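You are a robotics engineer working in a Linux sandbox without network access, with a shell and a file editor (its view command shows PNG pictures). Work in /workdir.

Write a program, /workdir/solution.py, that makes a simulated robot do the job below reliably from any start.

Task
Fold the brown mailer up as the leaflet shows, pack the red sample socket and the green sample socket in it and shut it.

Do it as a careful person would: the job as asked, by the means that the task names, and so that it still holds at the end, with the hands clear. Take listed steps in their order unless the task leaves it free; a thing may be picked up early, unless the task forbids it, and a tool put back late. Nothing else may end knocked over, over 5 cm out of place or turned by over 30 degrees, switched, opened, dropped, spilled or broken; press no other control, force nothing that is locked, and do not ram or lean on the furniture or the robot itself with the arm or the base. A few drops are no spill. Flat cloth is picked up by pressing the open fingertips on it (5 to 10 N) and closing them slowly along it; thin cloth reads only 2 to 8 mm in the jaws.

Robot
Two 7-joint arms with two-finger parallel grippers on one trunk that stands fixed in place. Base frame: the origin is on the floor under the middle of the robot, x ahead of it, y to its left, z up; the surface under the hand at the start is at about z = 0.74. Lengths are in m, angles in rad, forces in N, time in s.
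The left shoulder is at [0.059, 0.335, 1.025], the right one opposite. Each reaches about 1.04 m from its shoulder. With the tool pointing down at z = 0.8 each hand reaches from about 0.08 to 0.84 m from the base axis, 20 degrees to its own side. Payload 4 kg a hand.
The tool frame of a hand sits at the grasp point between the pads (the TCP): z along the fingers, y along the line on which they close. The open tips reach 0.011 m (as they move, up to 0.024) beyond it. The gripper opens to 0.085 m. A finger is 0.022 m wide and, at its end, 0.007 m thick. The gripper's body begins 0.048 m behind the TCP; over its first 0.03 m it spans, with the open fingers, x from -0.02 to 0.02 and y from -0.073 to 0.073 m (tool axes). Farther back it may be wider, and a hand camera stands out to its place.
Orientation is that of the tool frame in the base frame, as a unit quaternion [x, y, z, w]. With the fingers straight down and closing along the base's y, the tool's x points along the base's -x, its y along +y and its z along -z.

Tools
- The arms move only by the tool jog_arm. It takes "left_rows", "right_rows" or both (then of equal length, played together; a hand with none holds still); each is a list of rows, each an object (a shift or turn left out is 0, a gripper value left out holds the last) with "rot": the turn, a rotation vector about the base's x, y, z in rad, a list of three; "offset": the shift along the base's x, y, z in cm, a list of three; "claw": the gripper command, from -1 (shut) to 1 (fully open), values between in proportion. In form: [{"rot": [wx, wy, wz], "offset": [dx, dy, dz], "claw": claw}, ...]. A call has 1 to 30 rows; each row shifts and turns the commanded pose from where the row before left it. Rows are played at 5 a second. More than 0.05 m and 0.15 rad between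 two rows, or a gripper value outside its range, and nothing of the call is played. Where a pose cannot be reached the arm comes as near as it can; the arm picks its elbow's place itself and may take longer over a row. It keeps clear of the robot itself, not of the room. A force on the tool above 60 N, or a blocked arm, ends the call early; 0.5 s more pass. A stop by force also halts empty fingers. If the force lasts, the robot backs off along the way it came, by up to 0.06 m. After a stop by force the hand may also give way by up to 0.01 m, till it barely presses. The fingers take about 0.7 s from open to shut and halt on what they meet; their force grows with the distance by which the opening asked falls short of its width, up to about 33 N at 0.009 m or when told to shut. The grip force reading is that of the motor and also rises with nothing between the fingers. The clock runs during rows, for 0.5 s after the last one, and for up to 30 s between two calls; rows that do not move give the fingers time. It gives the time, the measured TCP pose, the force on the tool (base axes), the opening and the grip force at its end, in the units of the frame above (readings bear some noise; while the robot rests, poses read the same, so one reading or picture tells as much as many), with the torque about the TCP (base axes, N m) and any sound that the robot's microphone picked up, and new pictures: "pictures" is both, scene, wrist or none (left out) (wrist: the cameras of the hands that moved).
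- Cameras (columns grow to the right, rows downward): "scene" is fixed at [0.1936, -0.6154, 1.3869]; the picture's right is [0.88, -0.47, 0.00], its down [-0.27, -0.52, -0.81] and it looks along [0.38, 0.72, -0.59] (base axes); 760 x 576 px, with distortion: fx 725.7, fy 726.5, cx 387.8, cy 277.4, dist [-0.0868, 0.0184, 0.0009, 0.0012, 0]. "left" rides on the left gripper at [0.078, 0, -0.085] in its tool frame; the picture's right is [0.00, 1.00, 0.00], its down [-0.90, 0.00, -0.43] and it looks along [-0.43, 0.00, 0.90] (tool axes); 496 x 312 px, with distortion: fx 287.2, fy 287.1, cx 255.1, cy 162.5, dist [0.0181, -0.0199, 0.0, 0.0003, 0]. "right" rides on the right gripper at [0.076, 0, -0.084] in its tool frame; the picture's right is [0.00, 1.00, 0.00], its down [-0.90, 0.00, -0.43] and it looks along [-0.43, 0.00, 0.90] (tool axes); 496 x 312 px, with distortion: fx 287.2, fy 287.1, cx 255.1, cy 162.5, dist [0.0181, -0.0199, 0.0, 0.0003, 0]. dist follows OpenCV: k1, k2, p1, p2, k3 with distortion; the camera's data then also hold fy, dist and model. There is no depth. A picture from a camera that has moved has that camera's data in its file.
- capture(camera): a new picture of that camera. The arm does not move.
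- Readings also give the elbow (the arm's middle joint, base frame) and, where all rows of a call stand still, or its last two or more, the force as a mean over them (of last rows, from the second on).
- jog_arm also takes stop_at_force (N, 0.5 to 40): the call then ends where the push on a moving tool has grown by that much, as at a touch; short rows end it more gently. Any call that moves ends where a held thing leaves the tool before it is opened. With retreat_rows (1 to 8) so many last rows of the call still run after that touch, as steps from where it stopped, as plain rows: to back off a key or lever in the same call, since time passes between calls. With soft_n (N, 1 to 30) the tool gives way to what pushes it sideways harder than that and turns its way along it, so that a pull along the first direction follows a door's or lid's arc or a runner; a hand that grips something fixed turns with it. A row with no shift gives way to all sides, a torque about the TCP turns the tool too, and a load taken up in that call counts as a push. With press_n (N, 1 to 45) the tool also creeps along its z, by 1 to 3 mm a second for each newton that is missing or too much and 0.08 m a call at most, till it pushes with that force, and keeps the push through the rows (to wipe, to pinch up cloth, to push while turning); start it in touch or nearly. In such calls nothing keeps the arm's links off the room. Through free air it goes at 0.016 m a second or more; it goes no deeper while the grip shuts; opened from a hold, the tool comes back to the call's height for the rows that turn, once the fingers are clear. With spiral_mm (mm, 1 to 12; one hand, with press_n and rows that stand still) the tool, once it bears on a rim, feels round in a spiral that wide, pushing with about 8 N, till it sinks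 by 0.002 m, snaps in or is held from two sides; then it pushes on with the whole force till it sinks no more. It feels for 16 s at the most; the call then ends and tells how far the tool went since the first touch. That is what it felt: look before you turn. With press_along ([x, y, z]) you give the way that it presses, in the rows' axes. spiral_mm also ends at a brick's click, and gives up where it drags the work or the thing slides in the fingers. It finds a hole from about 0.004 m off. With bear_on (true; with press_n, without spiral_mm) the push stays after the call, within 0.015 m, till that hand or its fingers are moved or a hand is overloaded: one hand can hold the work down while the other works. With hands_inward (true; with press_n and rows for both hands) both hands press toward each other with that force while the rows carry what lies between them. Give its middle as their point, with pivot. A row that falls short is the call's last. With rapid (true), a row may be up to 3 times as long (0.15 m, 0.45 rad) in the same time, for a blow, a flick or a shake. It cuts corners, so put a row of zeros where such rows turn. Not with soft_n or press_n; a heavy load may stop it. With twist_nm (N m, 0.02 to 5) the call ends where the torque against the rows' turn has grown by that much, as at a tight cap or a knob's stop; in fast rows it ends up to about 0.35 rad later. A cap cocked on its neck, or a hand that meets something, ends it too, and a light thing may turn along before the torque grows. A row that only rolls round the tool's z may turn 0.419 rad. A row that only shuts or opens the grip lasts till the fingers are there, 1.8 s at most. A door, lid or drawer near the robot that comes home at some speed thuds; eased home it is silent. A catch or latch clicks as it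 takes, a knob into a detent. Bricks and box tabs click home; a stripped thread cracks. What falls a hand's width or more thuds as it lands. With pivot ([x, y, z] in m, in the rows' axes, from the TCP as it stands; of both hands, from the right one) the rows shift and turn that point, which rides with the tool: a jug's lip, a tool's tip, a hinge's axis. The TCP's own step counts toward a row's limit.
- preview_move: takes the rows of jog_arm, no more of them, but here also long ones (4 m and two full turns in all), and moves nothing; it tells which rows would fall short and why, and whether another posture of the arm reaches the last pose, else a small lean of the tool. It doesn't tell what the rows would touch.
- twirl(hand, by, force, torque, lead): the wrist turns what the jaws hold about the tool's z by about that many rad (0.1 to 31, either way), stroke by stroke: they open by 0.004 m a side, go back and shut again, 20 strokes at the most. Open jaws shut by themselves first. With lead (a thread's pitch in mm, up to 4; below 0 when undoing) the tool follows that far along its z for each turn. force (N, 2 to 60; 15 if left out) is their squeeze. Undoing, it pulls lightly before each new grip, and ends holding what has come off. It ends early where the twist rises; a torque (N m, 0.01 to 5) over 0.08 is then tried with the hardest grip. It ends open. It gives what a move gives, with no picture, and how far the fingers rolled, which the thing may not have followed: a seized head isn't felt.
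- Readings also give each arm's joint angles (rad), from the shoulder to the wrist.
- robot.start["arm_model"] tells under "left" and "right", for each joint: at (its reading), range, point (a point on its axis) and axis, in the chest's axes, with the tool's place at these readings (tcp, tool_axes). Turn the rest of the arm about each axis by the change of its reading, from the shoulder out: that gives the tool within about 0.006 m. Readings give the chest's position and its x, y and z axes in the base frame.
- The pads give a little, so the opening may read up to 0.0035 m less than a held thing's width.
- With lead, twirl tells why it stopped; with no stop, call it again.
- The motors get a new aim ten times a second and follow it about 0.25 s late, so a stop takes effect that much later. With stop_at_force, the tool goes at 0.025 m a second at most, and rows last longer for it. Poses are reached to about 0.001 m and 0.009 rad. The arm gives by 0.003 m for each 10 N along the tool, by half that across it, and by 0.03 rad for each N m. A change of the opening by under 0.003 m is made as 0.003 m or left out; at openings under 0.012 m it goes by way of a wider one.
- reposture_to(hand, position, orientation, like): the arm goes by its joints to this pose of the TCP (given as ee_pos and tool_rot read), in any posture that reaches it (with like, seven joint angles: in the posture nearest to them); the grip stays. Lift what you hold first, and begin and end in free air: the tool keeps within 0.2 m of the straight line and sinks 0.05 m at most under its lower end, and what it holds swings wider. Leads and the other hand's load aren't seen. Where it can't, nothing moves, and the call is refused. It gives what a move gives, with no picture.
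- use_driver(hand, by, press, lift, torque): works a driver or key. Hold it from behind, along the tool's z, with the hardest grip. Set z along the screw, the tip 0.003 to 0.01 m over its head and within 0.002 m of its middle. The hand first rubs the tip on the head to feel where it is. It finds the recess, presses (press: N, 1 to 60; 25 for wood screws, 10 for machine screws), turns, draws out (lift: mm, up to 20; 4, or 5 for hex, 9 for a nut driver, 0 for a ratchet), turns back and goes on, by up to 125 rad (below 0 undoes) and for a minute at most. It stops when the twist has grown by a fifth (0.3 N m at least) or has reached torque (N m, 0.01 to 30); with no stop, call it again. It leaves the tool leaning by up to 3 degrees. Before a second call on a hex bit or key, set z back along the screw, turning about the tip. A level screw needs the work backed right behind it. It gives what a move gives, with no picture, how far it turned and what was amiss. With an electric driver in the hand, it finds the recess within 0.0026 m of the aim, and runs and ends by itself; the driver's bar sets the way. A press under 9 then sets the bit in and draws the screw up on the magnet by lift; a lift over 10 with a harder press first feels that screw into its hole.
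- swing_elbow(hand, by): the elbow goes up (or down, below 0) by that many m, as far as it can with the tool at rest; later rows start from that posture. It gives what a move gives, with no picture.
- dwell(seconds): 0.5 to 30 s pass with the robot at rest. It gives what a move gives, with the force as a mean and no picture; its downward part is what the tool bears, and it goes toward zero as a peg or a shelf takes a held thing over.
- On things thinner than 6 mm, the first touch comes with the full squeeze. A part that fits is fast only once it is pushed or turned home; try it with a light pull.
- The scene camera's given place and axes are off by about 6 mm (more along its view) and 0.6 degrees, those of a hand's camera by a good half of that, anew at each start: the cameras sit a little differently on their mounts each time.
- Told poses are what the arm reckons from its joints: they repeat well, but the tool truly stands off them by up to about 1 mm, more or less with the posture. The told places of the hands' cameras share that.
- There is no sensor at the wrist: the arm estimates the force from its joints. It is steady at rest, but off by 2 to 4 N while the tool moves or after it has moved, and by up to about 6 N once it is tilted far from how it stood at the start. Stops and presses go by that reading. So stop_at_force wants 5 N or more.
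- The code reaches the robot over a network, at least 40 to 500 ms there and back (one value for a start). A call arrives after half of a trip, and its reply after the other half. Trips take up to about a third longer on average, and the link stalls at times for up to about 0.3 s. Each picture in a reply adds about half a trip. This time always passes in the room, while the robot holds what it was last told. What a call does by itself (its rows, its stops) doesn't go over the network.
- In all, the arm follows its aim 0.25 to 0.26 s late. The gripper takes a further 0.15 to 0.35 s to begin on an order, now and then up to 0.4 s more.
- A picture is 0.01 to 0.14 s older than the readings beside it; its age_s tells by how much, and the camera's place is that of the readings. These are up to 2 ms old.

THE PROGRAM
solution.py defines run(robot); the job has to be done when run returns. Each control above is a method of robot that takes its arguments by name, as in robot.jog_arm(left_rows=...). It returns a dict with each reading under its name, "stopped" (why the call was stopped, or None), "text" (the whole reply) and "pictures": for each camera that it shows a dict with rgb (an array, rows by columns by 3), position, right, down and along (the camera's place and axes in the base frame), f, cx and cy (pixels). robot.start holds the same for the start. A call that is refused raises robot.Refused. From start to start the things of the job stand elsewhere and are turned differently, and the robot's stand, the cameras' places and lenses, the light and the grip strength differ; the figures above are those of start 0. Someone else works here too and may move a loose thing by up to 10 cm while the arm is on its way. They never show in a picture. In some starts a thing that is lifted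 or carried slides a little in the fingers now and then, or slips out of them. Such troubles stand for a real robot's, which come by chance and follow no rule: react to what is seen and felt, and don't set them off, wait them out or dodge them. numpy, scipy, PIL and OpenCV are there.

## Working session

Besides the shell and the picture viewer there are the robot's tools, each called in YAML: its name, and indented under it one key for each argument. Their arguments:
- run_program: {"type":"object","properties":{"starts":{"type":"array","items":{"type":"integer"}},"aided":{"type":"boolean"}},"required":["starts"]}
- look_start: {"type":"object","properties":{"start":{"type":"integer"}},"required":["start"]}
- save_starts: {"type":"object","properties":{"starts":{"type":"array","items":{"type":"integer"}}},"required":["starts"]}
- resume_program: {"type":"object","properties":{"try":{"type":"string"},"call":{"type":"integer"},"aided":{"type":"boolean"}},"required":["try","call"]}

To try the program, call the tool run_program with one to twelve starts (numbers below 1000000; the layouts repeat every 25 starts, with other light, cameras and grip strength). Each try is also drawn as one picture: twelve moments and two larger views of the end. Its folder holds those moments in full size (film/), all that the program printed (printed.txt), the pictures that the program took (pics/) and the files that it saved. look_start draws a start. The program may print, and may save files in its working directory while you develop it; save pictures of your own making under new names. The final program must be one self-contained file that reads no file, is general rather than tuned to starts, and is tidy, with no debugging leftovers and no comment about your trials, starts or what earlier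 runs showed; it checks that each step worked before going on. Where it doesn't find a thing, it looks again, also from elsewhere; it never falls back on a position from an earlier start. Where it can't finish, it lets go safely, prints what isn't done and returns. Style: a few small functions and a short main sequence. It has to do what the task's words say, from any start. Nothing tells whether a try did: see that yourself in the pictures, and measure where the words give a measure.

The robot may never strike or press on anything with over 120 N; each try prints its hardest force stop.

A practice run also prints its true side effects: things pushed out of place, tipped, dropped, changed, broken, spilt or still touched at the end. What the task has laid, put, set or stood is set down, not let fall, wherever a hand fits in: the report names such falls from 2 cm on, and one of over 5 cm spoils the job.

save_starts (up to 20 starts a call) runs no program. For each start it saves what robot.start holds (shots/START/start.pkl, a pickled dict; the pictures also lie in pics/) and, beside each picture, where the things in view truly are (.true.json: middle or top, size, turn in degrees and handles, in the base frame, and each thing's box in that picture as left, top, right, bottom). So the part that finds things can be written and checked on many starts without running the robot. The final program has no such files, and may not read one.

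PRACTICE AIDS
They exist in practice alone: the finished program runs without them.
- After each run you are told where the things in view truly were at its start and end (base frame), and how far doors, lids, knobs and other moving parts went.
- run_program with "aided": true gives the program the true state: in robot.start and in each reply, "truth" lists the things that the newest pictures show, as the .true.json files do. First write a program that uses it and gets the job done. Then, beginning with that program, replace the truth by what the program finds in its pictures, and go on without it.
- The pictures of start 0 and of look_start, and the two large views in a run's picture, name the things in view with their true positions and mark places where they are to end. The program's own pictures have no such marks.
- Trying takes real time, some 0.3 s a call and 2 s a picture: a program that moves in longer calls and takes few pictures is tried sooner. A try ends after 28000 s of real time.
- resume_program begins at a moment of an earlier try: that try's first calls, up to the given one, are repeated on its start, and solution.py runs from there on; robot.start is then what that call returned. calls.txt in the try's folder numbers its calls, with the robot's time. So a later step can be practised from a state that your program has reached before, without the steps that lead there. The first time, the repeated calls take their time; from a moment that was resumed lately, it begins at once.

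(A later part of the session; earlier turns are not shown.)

```bash
cd /workdir && cat dev/core.py && cat dev/mk.sh dev/lg.sh
```

```text
import cv2
import numpy as np
from scipy.optimize import least_squares
from scipy.spatial.transform import Rotation

LEFT, RIGHT = 1, -1
NAME = {LEFT: "left", RIGHT: "right"}
FIELDS = ("x", "y", "z", "turn", "lean_x", "lean_y", "gap")
OPEN = 85.0
SHOULDER = np.array([59.0, 335.0, 1025.0])


class Failed(Exception):
    """A step did not work."""


def sin(degrees):
    return np.sin(np.radians(degrees))


def cos(degrees):
    return np.cos(np.radians(degrees))


def spin(degrees):
    return Rotation.from_euler("z", degrees, degrees=True)


def attitude(turn, lean_x, lean_y):
    """Fingers down, the camera's side turned from x, the wrist leaning toward x and y."""
    lean = Rotation.from_rotvec([-lean_y, lean_x, 0], degrees=True)
    return lean * spin(turn) * Rotation.from_quat([1, 0, 0, 0])


def finger_length(gap):
    """How far the fingertips stand beyond the TCP at this opening."""
    return np.sqrt(57.5 ** 2 - (gap / 2 - 5.5) ** 2) - 33


def at(x=None, y=None, z=None, turn=None, lean_x=None, lean_y=None, gap=None, step=45):
    """A waypoint of the fingertips; what is left out stays. step is mm a row."""
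    return np.array([x, y, z, turn, lean_x, lean_y, gap, step], float)


def against(point, normal, turn, lean_x, lean_y, gap=0, step=12):
    """The waypoint at which the fingertips' corner touches a face at this point."""
    axes = attitude(turn, lean_x, lean_y).as_matrix()[:, :2]
    facing = np.asarray(normal, float) @ axes
    tip = point + axes @ (np.clip(3 * facing, -1, 1) * [11, gap / 2 + 6.6])
    return at(*tip, turn, lean_x, lean_y, gap, step)


class Hands:
    """Moves both hands in the mailer's frame, with y counted toward each hand's own side."""

    def __init__(self, robot):
        self.robot = robot
        self.state = dict(robot.start)
        self.origin = np.array([400.0, 0.0, 740.0])
        self.yaw = 0.0
        self.heard = ""
        self.gap = {side: self.opening(side) for side in NAME}
        self.aim = {side: self.measured(side) for side in NAME}
        self.heading = {side: -side * np.degrees(self.state[NAME[side] + "_joint angles"][6]) for side in NAME}

    def measured(self, side):
        return (np.array(self.state[NAME[side] + "_ee_pos"]) * 1000,
                Rotation.from_quat(self.state[NAME[side] + "_tool_rot"]))

    def opening(self, side):
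        return self.state[NAME[side] + "_opening"] * 1000

    def force(self, side):
        return spin(-self.yaw).apply(self.state[NAME[side] + "_ft_force"]) * [1, side, 1]

    def to_base(self, side, pose):
        x, y, z, turn, lean_x, lean_y, gap = pose
        tool = spin(self.yaw) * attitude(side * turn, lean_x, side * lean_y)
        tip = self.origin + spin(self.yaw).apply([x, side * y, z])
        return tip - tool.apply([0, 0, finger_length(gap)]), tool

    def from_base(self, side, tcp, tool, gap):
        x, y, z = spin(-self.yaw).apply(tcp + tool.apply([0, 0, finger_length(gap)]) - self.origin)
        tool = spin(-self.yaw) * tool
        up = tool.apply([0, 0, -1])
        lean_x, lean_y = np.degrees(up[:2] / np.sinc(np.arccos(np.clip(up[2], -1, 1)) / np.pi))
        turn = (attitude(0, lean_x, lean_y).inv() * tool).as_rotvec(degrees=True)[2]
        last = self.heading[side] - self.yaw
        turn = last + (-turn - last + 180) % 360 - 180
        return np.array([x, side * y, z, side * turn, lean_x, side * lean_y, gap])

    def tip(self, side):
        return self.from_base(side, *self.measured(side), self.opening(side))

    def within_reach(self, side, pose):
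        """Leans the hand as far as it takes to keep the wrist at a distance that the arm can span."""
        pose = pose.copy()
        for _ in range(40):
            tcp, tool = self.to_base(side, pose)
            arm = tcp - tool.apply([0, 0, 310]) - SHOULDER * [1, side, 1]
            span = np.linalg.norm(arm)
            if 265 < span < 715:
                break
            outward = spin(-self.yaw).apply(arm)[:2] * [1, side] / np.linalg.norm(arm[:2])
            pose[4:6] += outward * np.sign(500 - span)
        return pose

    def rows(self, side, path):
        pose = self.from_base(side, *self.aim[side], self.gap[side])
        tcp, tool = self.aim[side]
        rows = []
        for waypoint in path:
            goal = self.within_reach(side, np.where(np.isnan(waypoint[:7]), pose, waypoint[:7]))
            change = goal - pose
            swing = np.linalg.norm(change[4:6]) + abs(change[3])
            count = int(np.ceil(max(np.linalg.norm(change[:3]) / waypoint[7], swing / 8.3, abs(change[6]) / 20, 1)))
            for i in range(1, count + 1):
                next_tcp, next_tool = self.to_base(side, pose + change * i / count)
                rows.append({"offset": list((next_tcp - tcp) / 10),
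                             "rot": list((next_tool * tool.inv()).as_rotvec()),
                             "claw": float(np.clip((pose[6] + change[6] * i / count) / OPEN * 2 - 1, -1, 1))})
                tcp, tool = next_tcp, next_tool
            pose = goal
        self.aim[side], self.gap[side] = (tcp, tool), pose[6]
        self.heading[side] = side * pose[3] + self.yaw
        return rows

    def note(self, reply):
        self.state.update(reply)
        self.heard += reply["text"]

    def move(self, paths, **options):
        """Plays each hand's waypoints together; tells whether a touch that was asked for ended the move."""
        rows = {side: self.rows(side, path) for side, path in paths.items()}
        count = max(map(len, rows.values()))
        for first in range(0, count, 30):
            batch = {NAME[side] + "_rows": (own + [{}] * count)[first:min(first + 30, count)]
                     for side, own in rows.items()}
            self.note(self.robot.jog_arm(**batch, **options))
            stopped = self.state["stopped"]
            if stopped or "out of reach" in self.state["text"]:
                self.settle(*NAME)
                if stopped and "left the tool" in stopped:
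                    return self.move({side: self.remainder(side, path) for side, path in paths.items()}, **options)
                if stopped and options:
                    return True
                raise Failed(stopped or "a hand cannot reach its place")
        return False

    def remainder(self, side, path):
        """The waypoints that still lie ahead of a hand that was stopped on its way."""
        places = [self.tip(side)[:3]]
        for waypoint in path:
            places.append(np.where(np.isnan(waypoint[:3]), places[-1], waypoint[:3]))
        return path[np.argmin(np.linalg.norm(places[1:] - places[0], axis=1)):]

    def back_off(self):
        """Loosens both grips and draws the hands back along their fingers."""
        self.settle(*NAME)
        self.move({side: [at(gap=min(self.opening(side) + 16, OPEN)), at()] for side in NAME})
        for side in NAME:
            tip = self.tip(side)
            back = attitude(*tip[3:6]).apply([0, 0, -1])
            self.move({side: [at(*tip[:3] + 110 * back, step=20)]})

    def settle(self, *sides):
        """Takes the measured pose of hands that are free as their aim."""
        for side in sides:
            self.aim[side] = self.measured(side)

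    def wait(self, seconds):
        self.note(self.robot.dwell(seconds=seconds))
#!/bin/bash
# mk.sh 'statements' -> solution.py (development build, aided)
cd /workdir
{ cat dev/core.py dev/steps.py dev/dbg.py dev/x.py; cat <<F
def locate(h): true_frame(h)
def snap(h,*cams):
    for c in cams: h.note(h.robot.capture(camera=c))
def run(robot):
    h=Hands(robot); locate(h)
    try: exec('''$1''',dict(globals(),h=h))
    except Failed as e: say('FAILED',e)
    finally: pickle.dump(DATA,open('data.pkl','wb'))
F
} > solution.py
cut -c1-${1:-200} $(ls -d /workdir/runs/* | tail -1)/log.txt
```

```bash
cd /workdir && cat dev/steps.py
```

```text
# ---------------------------------------------------------------- folding

X, Y, Z = np.eye(3)
HALF_X, HALF_Y = 54.0, 93.3


class Crease:
    """A panel that points along `flat` from a point on its crease and folds toward `toward`."""

    def __init__(self, point, flat, toward):
        self.point, self.flat, self.toward = np.array(point, float), flat, toward

    def along(self, angle):
        return self.flat * cos(angle) + self.toward * sin(angle)

    def face(self, angle, reach, turn, lean_x, lean_y, step=14):
        """The fingertips against the panel's outside."""
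        normal = self.along(angle - 90)
        return against(self.point + reach * self.along(angle) + 1.5 * normal, normal, turn, lean_x, lean_y, 0, step)

    def edge(self, angle, reach, squeeze, turn, under=2.0, lean_y=0, step=14):
        """The fingers' side against the panel's cut edge, their tips by `under` below it."""
        corner = self.point + reach * self.along(angle) - squeeze * self.along(angle / 2) - under * Z
        return against(corner, self.flat, turn, 0, lean_y, step=step)


def between(angle, table):
    """Reads the rows {angle: values} of a table at any angle."""
    return [np.interp(angle, list(table), column) for column in zip(*table.values())]


def press_on(x, y, turn, lean_x, lean_y, gap=0, depth=14):
    """Waypoints that set the fingertips on the flat card and press on it."""
    x, y, z = against(np.array([x, y, 3.0]), Z, turn, lean_x, lean_y, gap)[:3]
    return [at(turn=turn, lean_x=lean_x, lean_y=lean_y, gap=gap), at(x, y, z + 120), at(z=z + 8), at(z=z - depth, step=8)]


LIFT_OFF = [at(z=18, step=10), at(z=120)]


def above(waypoint):
    return [at(None, None, None, *waypoint[3:7]), at(*waypoint[:2], 150), at(z=waypoint[2] + 10)]


def pry_up(hands, side, crease, reach, angle, turn, squeeze):
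    """Drags a flat panel up by its cut edge and lets it spring back to a slant."""
    hands.move({side: [at(z=-6, step=6), at(*crease.edge(0, reach, squeeze, turn)[:2], -6, step=5)]})
    hands.move({side: [crease.edge(a, reach, squeeze, turn, step=step)
                       for a, step in ((3, 2), (8, 4), (angle / 2, 7), (angle, 9))]})
    hands.move({side: [crease.edge(angle * 0.6, reach, -3, turn), crease.edge(angle * 0.25, reach, -10, turn),
                       crease.edge(0, reach, -10, turn, under=0)]})


def fold_front_wall(hands, side, harder):
    wall = Crease((-HALF_X, 25, 1.5), -X, Z)
    drag = {12: (2, 13, 0), 16: (7, 15, 0), 30: (6, 20, 5), 50: (3, 20, 10), 85: (1, 14, 10)}

    def edge(angle):
        squeeze, under, lean_y = between(angle, drag)
        return wall.edge(angle, 69, squeeze, -180, under, lean_y, step=8)

    hands.move({-side: press_on(20, 25, 0, 22, 22, depth=16)})
    hands.move({side: above(wall.edge(0, 78, 0, -180))})
    pry_up(hands, side, wall, 69, 42, -180, 9 + harder)
    hands.move({side: [edge(a) for a in (12, 16, 23, 30, 40, 50, 65, 85)]})
    hands.move({side: [wall.face(a, 57, -180, 0, 10) for a in (100, 115, 128, 141)]})
    hands.wait(5)
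    hands.move({side: [wall.face(a, 57, -180, 0, 10) for a in (115, 90)] + [at(-90, z=65), at(z=120)]})
    hands.move({-side: LIFT_OFF})


def raise_back_wall(hands, side, harder):
    """Drags the back wall and the lid up by the root of a wing."""
    wall = Crease((HALF_X, 106, 1.5), X, Z)
    drag = {0: (6, 3, 0), 8: (6, 8, 0), 25: (4, 9, 15), 45: (2, 11, 28), 65: (0, 16, 30), 95: (0, 20, 30)}

    def edge(angle, slack=0):
        squeeze, under, lean_y = between(angle, drag)
        return wall.edge(angle, 160, squeeze - slack, -160, under, lean_y)

    hands.move({side: above(wall.edge(0, 171, 0, -160)), -side: press_on(-10, -10, -180, -10, 0, OPEN, 15)})
    pry_up(hands, side, wall, 160, 30, -160, 8 + harder)
    hands.move({side: [edge(a) for a in (0, 3, 8, 16, 25, 35, 45, 55, 70, 83, 95)]})
    hands.wait(2)
    hands.move({side: [edge(70), edge(55), edge(40, 10), at(y=180, z=230)]})
    hands.move({-side: LIFT_OFF})


def crease_back_wall(hands, side):
    """Folds the slanting back wall far over the floor, so that it springs back to upright."""
    wall = Crease((HALF_X, 10, 1.5), X, Z)
    hands.move({side: [at(250, 130, 230, -160, 0, 10, 0), at(y=10)], -side: press_on(0, 195, -180, 0, 10)})
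    hands.move({side: [wall.edge(a, 236, 0, -160, 20, 10) for a in (42, 55, 70, 90)]
                + [wall.face(a, 218, -160, 0, 10, step=25) for a in np.linspace(105, 149, 4)]})
    hands.wait(5)
    hands.move({side: [wall.face(a, 218, -160, 0, 10, step=25) for a in (130, 110, 92, 72)] + [at(130, 200, 240)]})
    hands.move({-side: LIFT_OFF})


def hold_floor(hands, side):
    """Presses on the floor between the raised walls, which the hand's sides keep from falling inward."""
    hands.move({side: press_on(-3, 46, 90, 0, 11)})


def fold_ears(hands, side):
    back, front = Crease((58, 90, 0), Y, -X), Crease((-55, 90, 0), Y, X)
    rear = {0: (45, -8, 42), 55: (44, -10, 42), 100: (16, -10, 38), 145: (14, -16, 35)}
    fore = {0: (38, 5, 10), 55: (38, 5, 30), 100: (14, 6, 38), 145: (11, 10, 38)}

    def push(ear, angle, table):
        height, lean_x, lean_y = between(angle, table)
        return ear.face(angle, 41, -180, lean_x, lean_y) + np.r_[0, 0, height, np.zeros(5)]

    hands.move({side: [at(-5, 210, 200, -180, 0, 20, 0), at(84, 185, 150, -180, 3, 42)]})
    hold_floor(hands, -side)
    hands.move({side: [at(z=85), at(84, 134, 46), at(48, 134, 45, lean_x=-8, step=10)]})
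    hands.move({side: [push(back, a, rear) for a in np.linspace(45, 146, 8)]})
    hands.wait(5)
    hands.move({side: [push(back, a, rear) for a in (120, 95, 70)] + [at(y=165, z=40)]})
    hands.move({side: [at(-85, 165, 40, lean_x=5, lean_y=10), at(-85, 124, 38)]})
    hands.move({side: [push(front, a, fore) for a in np.linspace(0, 146, 10)]})
    hands.wait(5)
    hands.move({side: [push(front, a, fore) for a in (120, 95, 70)] + [at(y=150, z=40), at(-5, 210, 150)]})
    hands.move({-side: LIFT_OFF})


def finger(which, y, z, lean_y, gap, step=12, x=-10):
    """The waypoint that puts the gripping edge of the outer (1) or inner (-1) fingertip at y, z across a side wall."""
    return at(x, y - which * gap / 2 * cos(lean_y), z + which * gap / 2 * sin(lean_y), -180, 0, lean_y, gap, step)


def raise_side_wall(hands, side, harder):
    """Drags the side flap up by its cut edge, first its end alone, and lets it spring back to a slant."""
    def edge(hinge, angle, squeeze, under, lean_y=6, step=14):
        reach = 236.5 - hinge - squeeze
        y, z = hinge + reach * cos(angle) - under * sin(lean_y), 1.5 + reach * sin(angle) - under * cos(lean_y)
        return finger(1, y, z, lean_y, OPEN, step, -3)

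    hands.move({side: above(edge(168, 0, -9, 0))})
    hold_floor(hands, -side)
    hands.move({side: [edge(168, 0, -9, 6.5, step=6), edge(168, 0, 5 + harder, 6.5, step=5)]})
    hands.move({side: [edge(168, a, 6 + harder, 2, step=step) for a, step in ((6, 2), (20, 4), (42, 6))]})
    hands.move({side: [edge(168, 25, -4, 2), edge(168, 10, -10, 2), edge(168, 0, -10, 0)]})
    hands.move({side: [edge(HALF_Y, 0, 4, 1, 6, 5)]})
    hands.move({side: [edge(HALF_Y, 10, 5, 14, 10, 5), edge(HALF_Y, 22, 4, 20, 22, 8), edge(HALF_Y, 35, 3, 22, 35)]
                + [edge(HALF_Y, a, 2, 22, 40) for a in (50, 65, 80)]})
    hands.wait(2)
    hands.move({side: [edge(HALF_Y, 65, 0, 22, 40), edge(HALF_Y, 50, 0, 22, 40), edge(HALF_Y, 35, -15, 10, 35), at(y=200, z=165)]})
    hands.move({-side: LIFT_OFF})


def roll_side_wall(hands, side):
    """One finger rolls the inner wall over while the other keeps the outer wall upright."""
    hands.move({side: [finger(-1, 220, 165, 30, 10, 40), finger(-1, 215, 85, 30, 10, 30),
                       finger(-1, 150, 105, 40, 40, 20), finger(-1, 95, 112, 40, 64, 20)]})
    hands.move({side: [finger(-1, 68, 106, 40, 64, 8), finger(-1, 49, 89, 40, 64, 8), finger(1, 97, 44, 30, 58, 8)]})
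    hands.wait(2)


def square_walls(hands, side):
    """Pulls the front and back walls upright by the tops of their ears."""
    hands.move({side: LIFT_OFF + [at(0, 92, 100, 90, 0, 0, OPEN), at(z=76), at(z=63, step=5)]})
    hands.move({side: [at(z=62, gap=76), at(z=61, gap=68), at(z=60, gap=60), at()]})


def latch_side_wall(hands, side):
    """Pinches the inner wall down over the ears, then presses on the wall's top to drive its tabs into their slots."""
    hands.move({side: [finger(1, *row, 8) for row in ((97, 44, 30, 58), (97, 40, 28, 44), (97, 35, 19, 37), (97, 24, 7, 34), (97, 17, 0, 33))]})
    hands.move({side: [finger(1, *row, 8) for row in ((96, 18, 0, 26), (96, 20, 0, 19), (95, 21, 0, 13), (93, 20, 0, 3))] + [at(), at()]})
    hands.move({side: [at(gap=max(26, hands.opening(side) + 10)), at(), at(z=90), at(-3, 89, gap=0)]})
    hands.move({side: [at(z=78), at(z=61, step=4)]})
    hands.wait(1.5)
    hands.move({side: [at(z=80, step=10), at(z=120)]})


def lock_first_side(hands, side):
    hold_floor(hands, -side)
    roll_side_wall(hands, side)
    hands.move({side: [finger(1, 100, 48, 40, 64, 8)]})
    square_walls(hands, -side)
    latch_side_wall(hands, side)
    hands.move({-side: [at(z=70, gap=OPEN, step=5), at(z=120)]})


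def lock_second_side(hands, side):
    hands.move({-side: [at(turn=-180, gap=30), at(-5, 90, 110), at(z=22), at(gap=0), at(), at()]})
    roll_side_wall(hands, side)
    latch_side_wall(hands, side)
    hands.move({-side: [at(gap=30), at(), at(z=120)]})


# ---------------------------------------------------------------- shutting

LID = Crease((HALF_X, 0, 70.5), Z, -X)


def hold_front(hands, side):
    hands.move({side: [at(-64, 170, 150, 90, 0, 0, 0), at(z=95), at(y=10), at(-58, z=80, gap=28), at(-54, z=36, step=20)]})
    hands.move({side: [at(gap=0), at(), at(), at(z=33)]})
    if not 1 < hands.opening(side) < 6:
        raise Failed("the front wall is not in the fingers")


def let_front_go(hands, side):
    hands.move({side: [at(z=36), at(gap=22), at(), at(-58, z=80), at(-64, z=95, gap=0), at(y=170)]})


def slide_box(hands, side, x, y):
    """Turns the box square to the robot and brings it to where both hands can reach it from the side."""
    hold_front(hands, side)
    hands.move({side: [at(z=36)]})
    hands.origin[:2], hands.yaw = (x, y), 0.0
    hands.move({side: [at(-54, 10, 36, 90, 0, 0, step=10)]})
    let_front_go(hands, side)


def fold_flap(hands, side):
    """Takes the tuck flap by its side and rolls it over, not too far: its spring is what keeps the lid shut."""
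    flap = Crease((55.5, 0, 175.5), Z, -X)

    def grip(angle, y, gap, step=12):
        x, _, z = flap.point + 29 * flap.along(angle)
        return at(x, y, z, -90 - angle, 0, 90, gap, step)

    hold_front(hands, -side)
    hands.move({side: [grip(0, 160, 34, 40), grip(0, 52, 34, 25)]})
    hands.move({side: [at(gap=0), at(), at()]})
    hands.move({side: [grip(a, 52, 0) for a in np.linspace(0, 96, 13)]})
    hands.move({side: [grip(a, 52, 0) for a in np.linspace(96, 48, 7)] + [at(gap=30), at(), at(y=170)]})
    let_front_go(hands, -side)


def fold_wing(hands, side):
    """Sweeps a wing round and pinches it against the lid, so that it springs back to a right angle."""
    def tip(x, y, gap, step=14):
        return at(x + gap / 2, y, 128, -90, 0, 68, gap, step)

    hold_front(hands, -side)
    hands.move({side: [at(50, 190, 180, -90, 0, 68, 70), tip(75, 170, 70, 40), tip(75, 122, 70, 30)]})
    hands.move({side: [tip(60, 120, 70), tip(40, 110, 70), tip(24, 92, 70), tip(20, 74, 70), tip(20, 60, 60), tip(26, 48, 40)]})
    hands.move({side: [tip(40, 46, 18), tip(46, 46, 10)]})
    hands.wait(1)
    hands.move({side: [tip(30, 46, 40), tip(15, 60, 60), tip(10, 100, 70), at(y=170)]})
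    let_front_go(hands, -side)


def lid_fork(angle, bend, reach, lean, gap=None):
    """One fingertip on the flap and one on the lid, with the lid and the flap bent so far."""
    flap = Crease(LID.point + 105 * LID.along(angle), Z, -X)
    front = flap.point + reach * flap.along(angle + bend) + 1.5 * flap.along(angle + bend - 90)
    across, normal = X * cos(lean) - Z * sin(lean), LID.along(angle - 90)
    gap = gap or (1.5 + (LID.point - front) @ normal) / (across @ normal)
    x, _, z = front + across * gap / 2
    return at(x, 10, z, -90, lean, 0, gap, 12)


def shut_lid(hands, side):
    """Bends the flap in with one finger while the other brings the lid down."""
    hands.move({side: [at(55, 170, 240, -90, 0, 0, 70)],
                -side: [at(-5, 190, 200, 90, 0, 28, 70), at(y=110, z=100), at(y=95, z=82), at(z=58, step=7)]})
    hands.move({side: [at(y=10)] + [lid_fork(*row) for row in ((0, 46, 50, 0, 70), (0, 68, 50, 0, 70), (0, 90, 50, 0, 64), (3, 116, 49, 0))]})
    hands.move({side: [lid_fork(*row) for row in ((20, 116, 48, 0), (35, 117, 47, -5), (48, 117, 46, -10), (54, 117, 44, -15), (61, 116, 40, -15))]})
    hands.move({side: [lid_fork(68, 113, 32, -15)]})
    hands.move({side: [at(-40, z=86, lean_x=-3, gap=OPEN, step=6)]})
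    hands.move({side: [at(-46, z=74, step=5), at(-48, z=62, step=4)]})
    hands.wait(5)
    hands.move({side: [at(z=80, step=6), at(z=140)]})
    hands.move({-side: [at(z=85, step=10), at(y=170, z=150)]})
```

```bash
cd /workdir && cat dev/x.py && cat dev/dbg.py && cat dev/loc.py
```

```text
ANG = {}
def read_truth(h):
    for t in h.state.get('truth', []):
        if t['name'].startswith('brown mailer ') and 'now' in t: ANG[t['name'][13:]] = t['now']
        if 'sample socket' in t['name']: ANG[t['name']] = t
DATA = []
def look(h, tag, both=True):
    h.move({s: [at(y=max(h.tip(s)[1], 170), z=max(h.tip(s)[2], 130)), at(-10, 170, 230, None, 0, 0, OPEN)] for s in NAME})
    got = []; first = {s: 90 if h.tip(s)[3] > -45 else -180 for s in NAME}
    for k in range(2 if both else 1):
        h.move({s: [at(turn=first[s] if k == 0 else -90 - first[s])] for s in NAME})
        for s in NAME:
            snap(h, NAME[s]); read_truth(h); true_frame(h)
            if 'sim' not in globals(): got.append((s, h.tip(s)[3], h.state['pictures'][NAME[s]], h.measured(s)))
    DATA.append(dict(tag=tag, views=got, angles=dict(ANG), origin=h.origin.copy(), yaw=h.yaw))
    say('LOOK', tag, h.origin, h.yaw, ' '.join(f'{short(k)}={v:.0f}' for k, v in sorted(ANG.items()) if not isinstance(v, dict) and abs(v) > 3))
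def ensure(h, tag, step, done, tries=3):
    for attempt in range(tries):
        h.heard = ''
        try: step(attempt)
        except Failed as e:
            say('STOPPED', tag, e); h.back_off()
        look(h, tag)
        if done(): return
        say('RETRY', tag)
    raise Failed(tag)
def true_socket(h, colour):
    t = ANG[colour + ' sample socket']
    p = spin(-h.yaw).apply(np.array(t['centre']) * 1000 - h.origin)
    return p[0], p[1], t['yaw'] + 90 - h.yaw
def pack(h, colour):
    x, y, direction = true_socket(h, colour)
    side = 1 if y > 0 else -1
    for k in range(2):
        turn = (side * direction + 185) % 180 - 185
        h.move({side: [at(x, abs(y), 230 if k == 0 else 130, turn, 8 * cos(turn), 8 * sin(turn), 80), at(z=130)]})
        snap(h, NAME[side]); read_truth(h)
        if 'sim' not in globals(): DATA.append(dict(tag='socket ' + colour, views=[(side, turn, h.state['pictures'][NAME[side]], h.measured(side))], angles=dict(ANG), origin=h.origin.copy(), yaw=h.yaw))
        x, y, direction = true_socket(h, colour)
    h.move({side: [at(z=70), at(z=31, step=15)]})
    h.move({side: [at(gap=38), at(), at()]})
    h.move({side: [at(z=45, step=10), at(z=125, step=30)]})
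    h.move({side: [at(-5, 200, 125, -180, -8, 0, step=30), at(2, 36, step=30), at(z=46, step=20)]})
    h.move({side: [at(z=30, step=5)]}, stop_at_force=8)
    h.move({side: [at(gap=60), at(), at(z=125, step=20)]})
def span(h, side, x, y):
    return np.linalg.norm((h.origin + spin(h.yaw).apply([x, side * y, 0]) - SHOULDER * [1, side, 1])[:2])
def walls(h):
    look(h, 'flat')
    side = max(NAME, key=lambda s: span(h, s, -134, 25))
    ensure(h, 'front', lambda k: fold_front_wall(h, side, 2 * k), lambda: ANG['front wall'] > 68)
    crowded = lambda s: min(np.hypot(p[0] - 230, s * p[1] - 106) for p in (true_socket(h, c) for c in ('red', 'green'))) < 75
    side = min(NAME, key=lambda s: (crowded(s), span(h, s, 225, 106)))
    ensure(h, 'back1', lambda k: raise_back_wall(h, side, 2 * k), lambda: ANG['back wall'] > 35)
    ensure(h, 'back2', lambda k: crease_back_wall(h, side), lambda: ANG['back wall'] > 68)
def ears(h):
    for s in NAME: ensure(h, 'ears' + NAME[s], lambda k: fold_ears(h, s), lambda: min(ANG[NAME[s] + ' front ear'], ANG[NAME[s] + ' back ear']) > 70)
def sides(h):
    for s in (RIGHT, LEFT): ensure(h, 'raise' + NAME[s], lambda k: raise_side_wall(h, s, 2 * k), lambda: ANG[NAME[s] + ' outer wall'] > 30)
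    ensure(h, 'lockL', lambda k: lock_first_side(h, LEFT), lambda: 'click' in h.heard)
    ensure(h, 'lockR', lambda k: lock_second_side(h, RIGHT), lambda: 'click' in h.heard)
def packing(h):
    for c in ('red', 'green'): ensure(h, c, lambda k: pack(h, c), lambda: abs(true_socket(h, c)[1]) < 60 and abs(true_socket(h, c)[0]) < 30)
def shutting(h):
    ensure(h, 'slide', lambda k: slide_box(h, RIGHT, max(h.origin[0], 420), np.clip(h.origin[1], -100, 100)), lambda: abs(h.yaw) < 6)
    side = LEFT if h.origin[1] < 0 else RIGHT
    ensure(h, 'flap', lambda k: fold_flap(h, side), lambda: ANG['tuck flap'] > 30)
    for s in NAME: ensure(h, 'wing' + NAME[s], lambda k: fold_wing(h, s), lambda: ANG[NAME[s] + ' lid wing'] > 87)
    ensure(h, 'lid', lambda k: shut_lid(h, RIGHT), lambda: ANG['lid'] > 83, 1)


# ---- development only ----
import pickle
np.set_printoptions(suppress=True, precision=1, linewidth=200)
LOG = open('log.txt', 'w'); KEEP = []; FILM = []; NCALL = [0]; VIEW = [(200, 30)]
def say(*a): print(*a, file=LOG, flush=True)
def truth(h, name):
    for t in h.state.get('truth', []):
        if t['name'] == name: return t
def true_frame(h):
    t = truth(h, 'brown mailer')
    if t: h.origin[:2] = np.array(t['centre'][:2]) * 1000; h.yaw = (t['yaw'] + 180) % 180 - 90
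def short(n): return n.replace('left ', 'L').replace('right ', 'R').replace(' wall', '').replace('lid wing','wing').replace('front ear','fe').replace('back ear','be').replace('tuck ','').replace(' ', '')
def show(h, tag, sides=(), snap=False):
    t = f"#{NCALL[0]} {tag} t={h.state['clock']:.0f}"
    for s in sides:
        t += f" {NAME[s][0]}({','.join('%.0f' % v for v in h.tip(s)[:3])}) F({','.join('%.0f' % v for v in h.force(s))})"
        if 'sim' not in globals(): t += ' j%.0f,%.0f' % tuple(np.degrees(h.state[NAME[s] + '_joint angles'][5:]))
        if abs(h.opening(s) - h.gap[s]) > 2: t += f" o{h.opening(s):.1f}"
    for x in sorted(h.state.get('truth', []), key=lambda x: x['name']):
        n = x['name']
        if n == 'brown mailer':
            d = spin(-h.yaw).apply(np.array(x['centre']) * 1000 - h.origin)
            t += f" M({d[0]:.0f},{d[1]:.0f},{d[2]:.0f}|{(x['yaw'] + 180 - h.yaw) % 180 - 90:.0f},{x['tilt']})"
        elif n.startswith('brown mailer') and 'now' in x and abs(x['now'] - LAST.get(n, 0)) > 1.9:
            t += f" {short(n[13:])}={x['now']:.0f}"; LAST[n] = x['now']
    extra = [l for l in h.state['text'].split('\n') if l and not l.startswith(('clock', 'stops so far', 'left_', 'right_', 'chest', 'left joints', 'right joints'))]
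    t += ' ' + ' | '.join(extra)[:200]
    if 'sim' in globals():
        t += ' ' + h.robot.contacts()
        if snap: FILM.append(h.robot.draw(*VIEW[0])); cv2.putText(FILM[-1], tag, (4, 16), 0, .5, (0, 0, 255), 1)
    say(t)
LAST = {}
_move, _wait, _note = Hands.move, Hands.wait, Hands.note
def note(h, reply):
    NCALL[0] += 1; _note(h, reply)

def move(h, paths, **k):
    import sys; f = sys._getframe(1)
    try: return _move(h, paths, **k)
    finally: show(h, f'{f.f_code.co_name[5:13]}', paths, True)
def wait(h, s): _wait(h, s); show(h, 'wait')
Hands.move, Hands.wait, Hands.note = move, wait, note
"""loc.py 'python statements' [from_state] [to_state] : runs steps in the replica"""
import sys,os; sys.path.insert(0,'/workdir/dev'); os.chdir('/workdir')
import sim
for f in('core','steps','dbg','x'): exec(open(f'dev/{f}.py').read())
LOG=sys.stdout
kw=eval(os.environ.get('KW','{}')); r=sim.Robot(**kw); h=Hands(r)
if len(sys.argv)>2 and sys.argv[2]!='-':
    st,hd=pickle.load(open(f'/tmp/st_{sys.argv[2]}.pkl','rb')); r.restore(st); h=Hands(r); h.heading=hd
    for s in NAME: h.aim[s]=(r.aim[NAME[s]][0]*1000,r.aim[NAME[s]][1]); h.gap[s]=r.claw[NAME[s]]*1000
    for t in r.truth():
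        if 'now' in t: LAST[t['name']]=t['now']
else: h.heading={1:-180,-1:180}
def locate(h): true_frame(h)
def snap(h,*c): pass
locate(h)
try: exec(sys.argv[1])
finally:
    if len(sys.argv)>3: pickle.dump((r.state(),h.heading),open(f'/tmp/st_{sys.argv[3]}.pkl','wb'))
    if FILM: sim.sheet(eval('FILM'+os.environ.get('SEL','[-12:]')))
```

```bash
cd /workdir && sed -i 's/-side: press_on(0, 195, -180, 0, 10)/-side: press_on(0, 200, -180, 0, 14)/' dev/steps.py && dev/mk.sh 'walls(h); ears(h); sides(h); packing(h); shutting(h)' && python3 -c "import ast;ast.parse(open('solution.py').read())"
```

```text
(no output)
```

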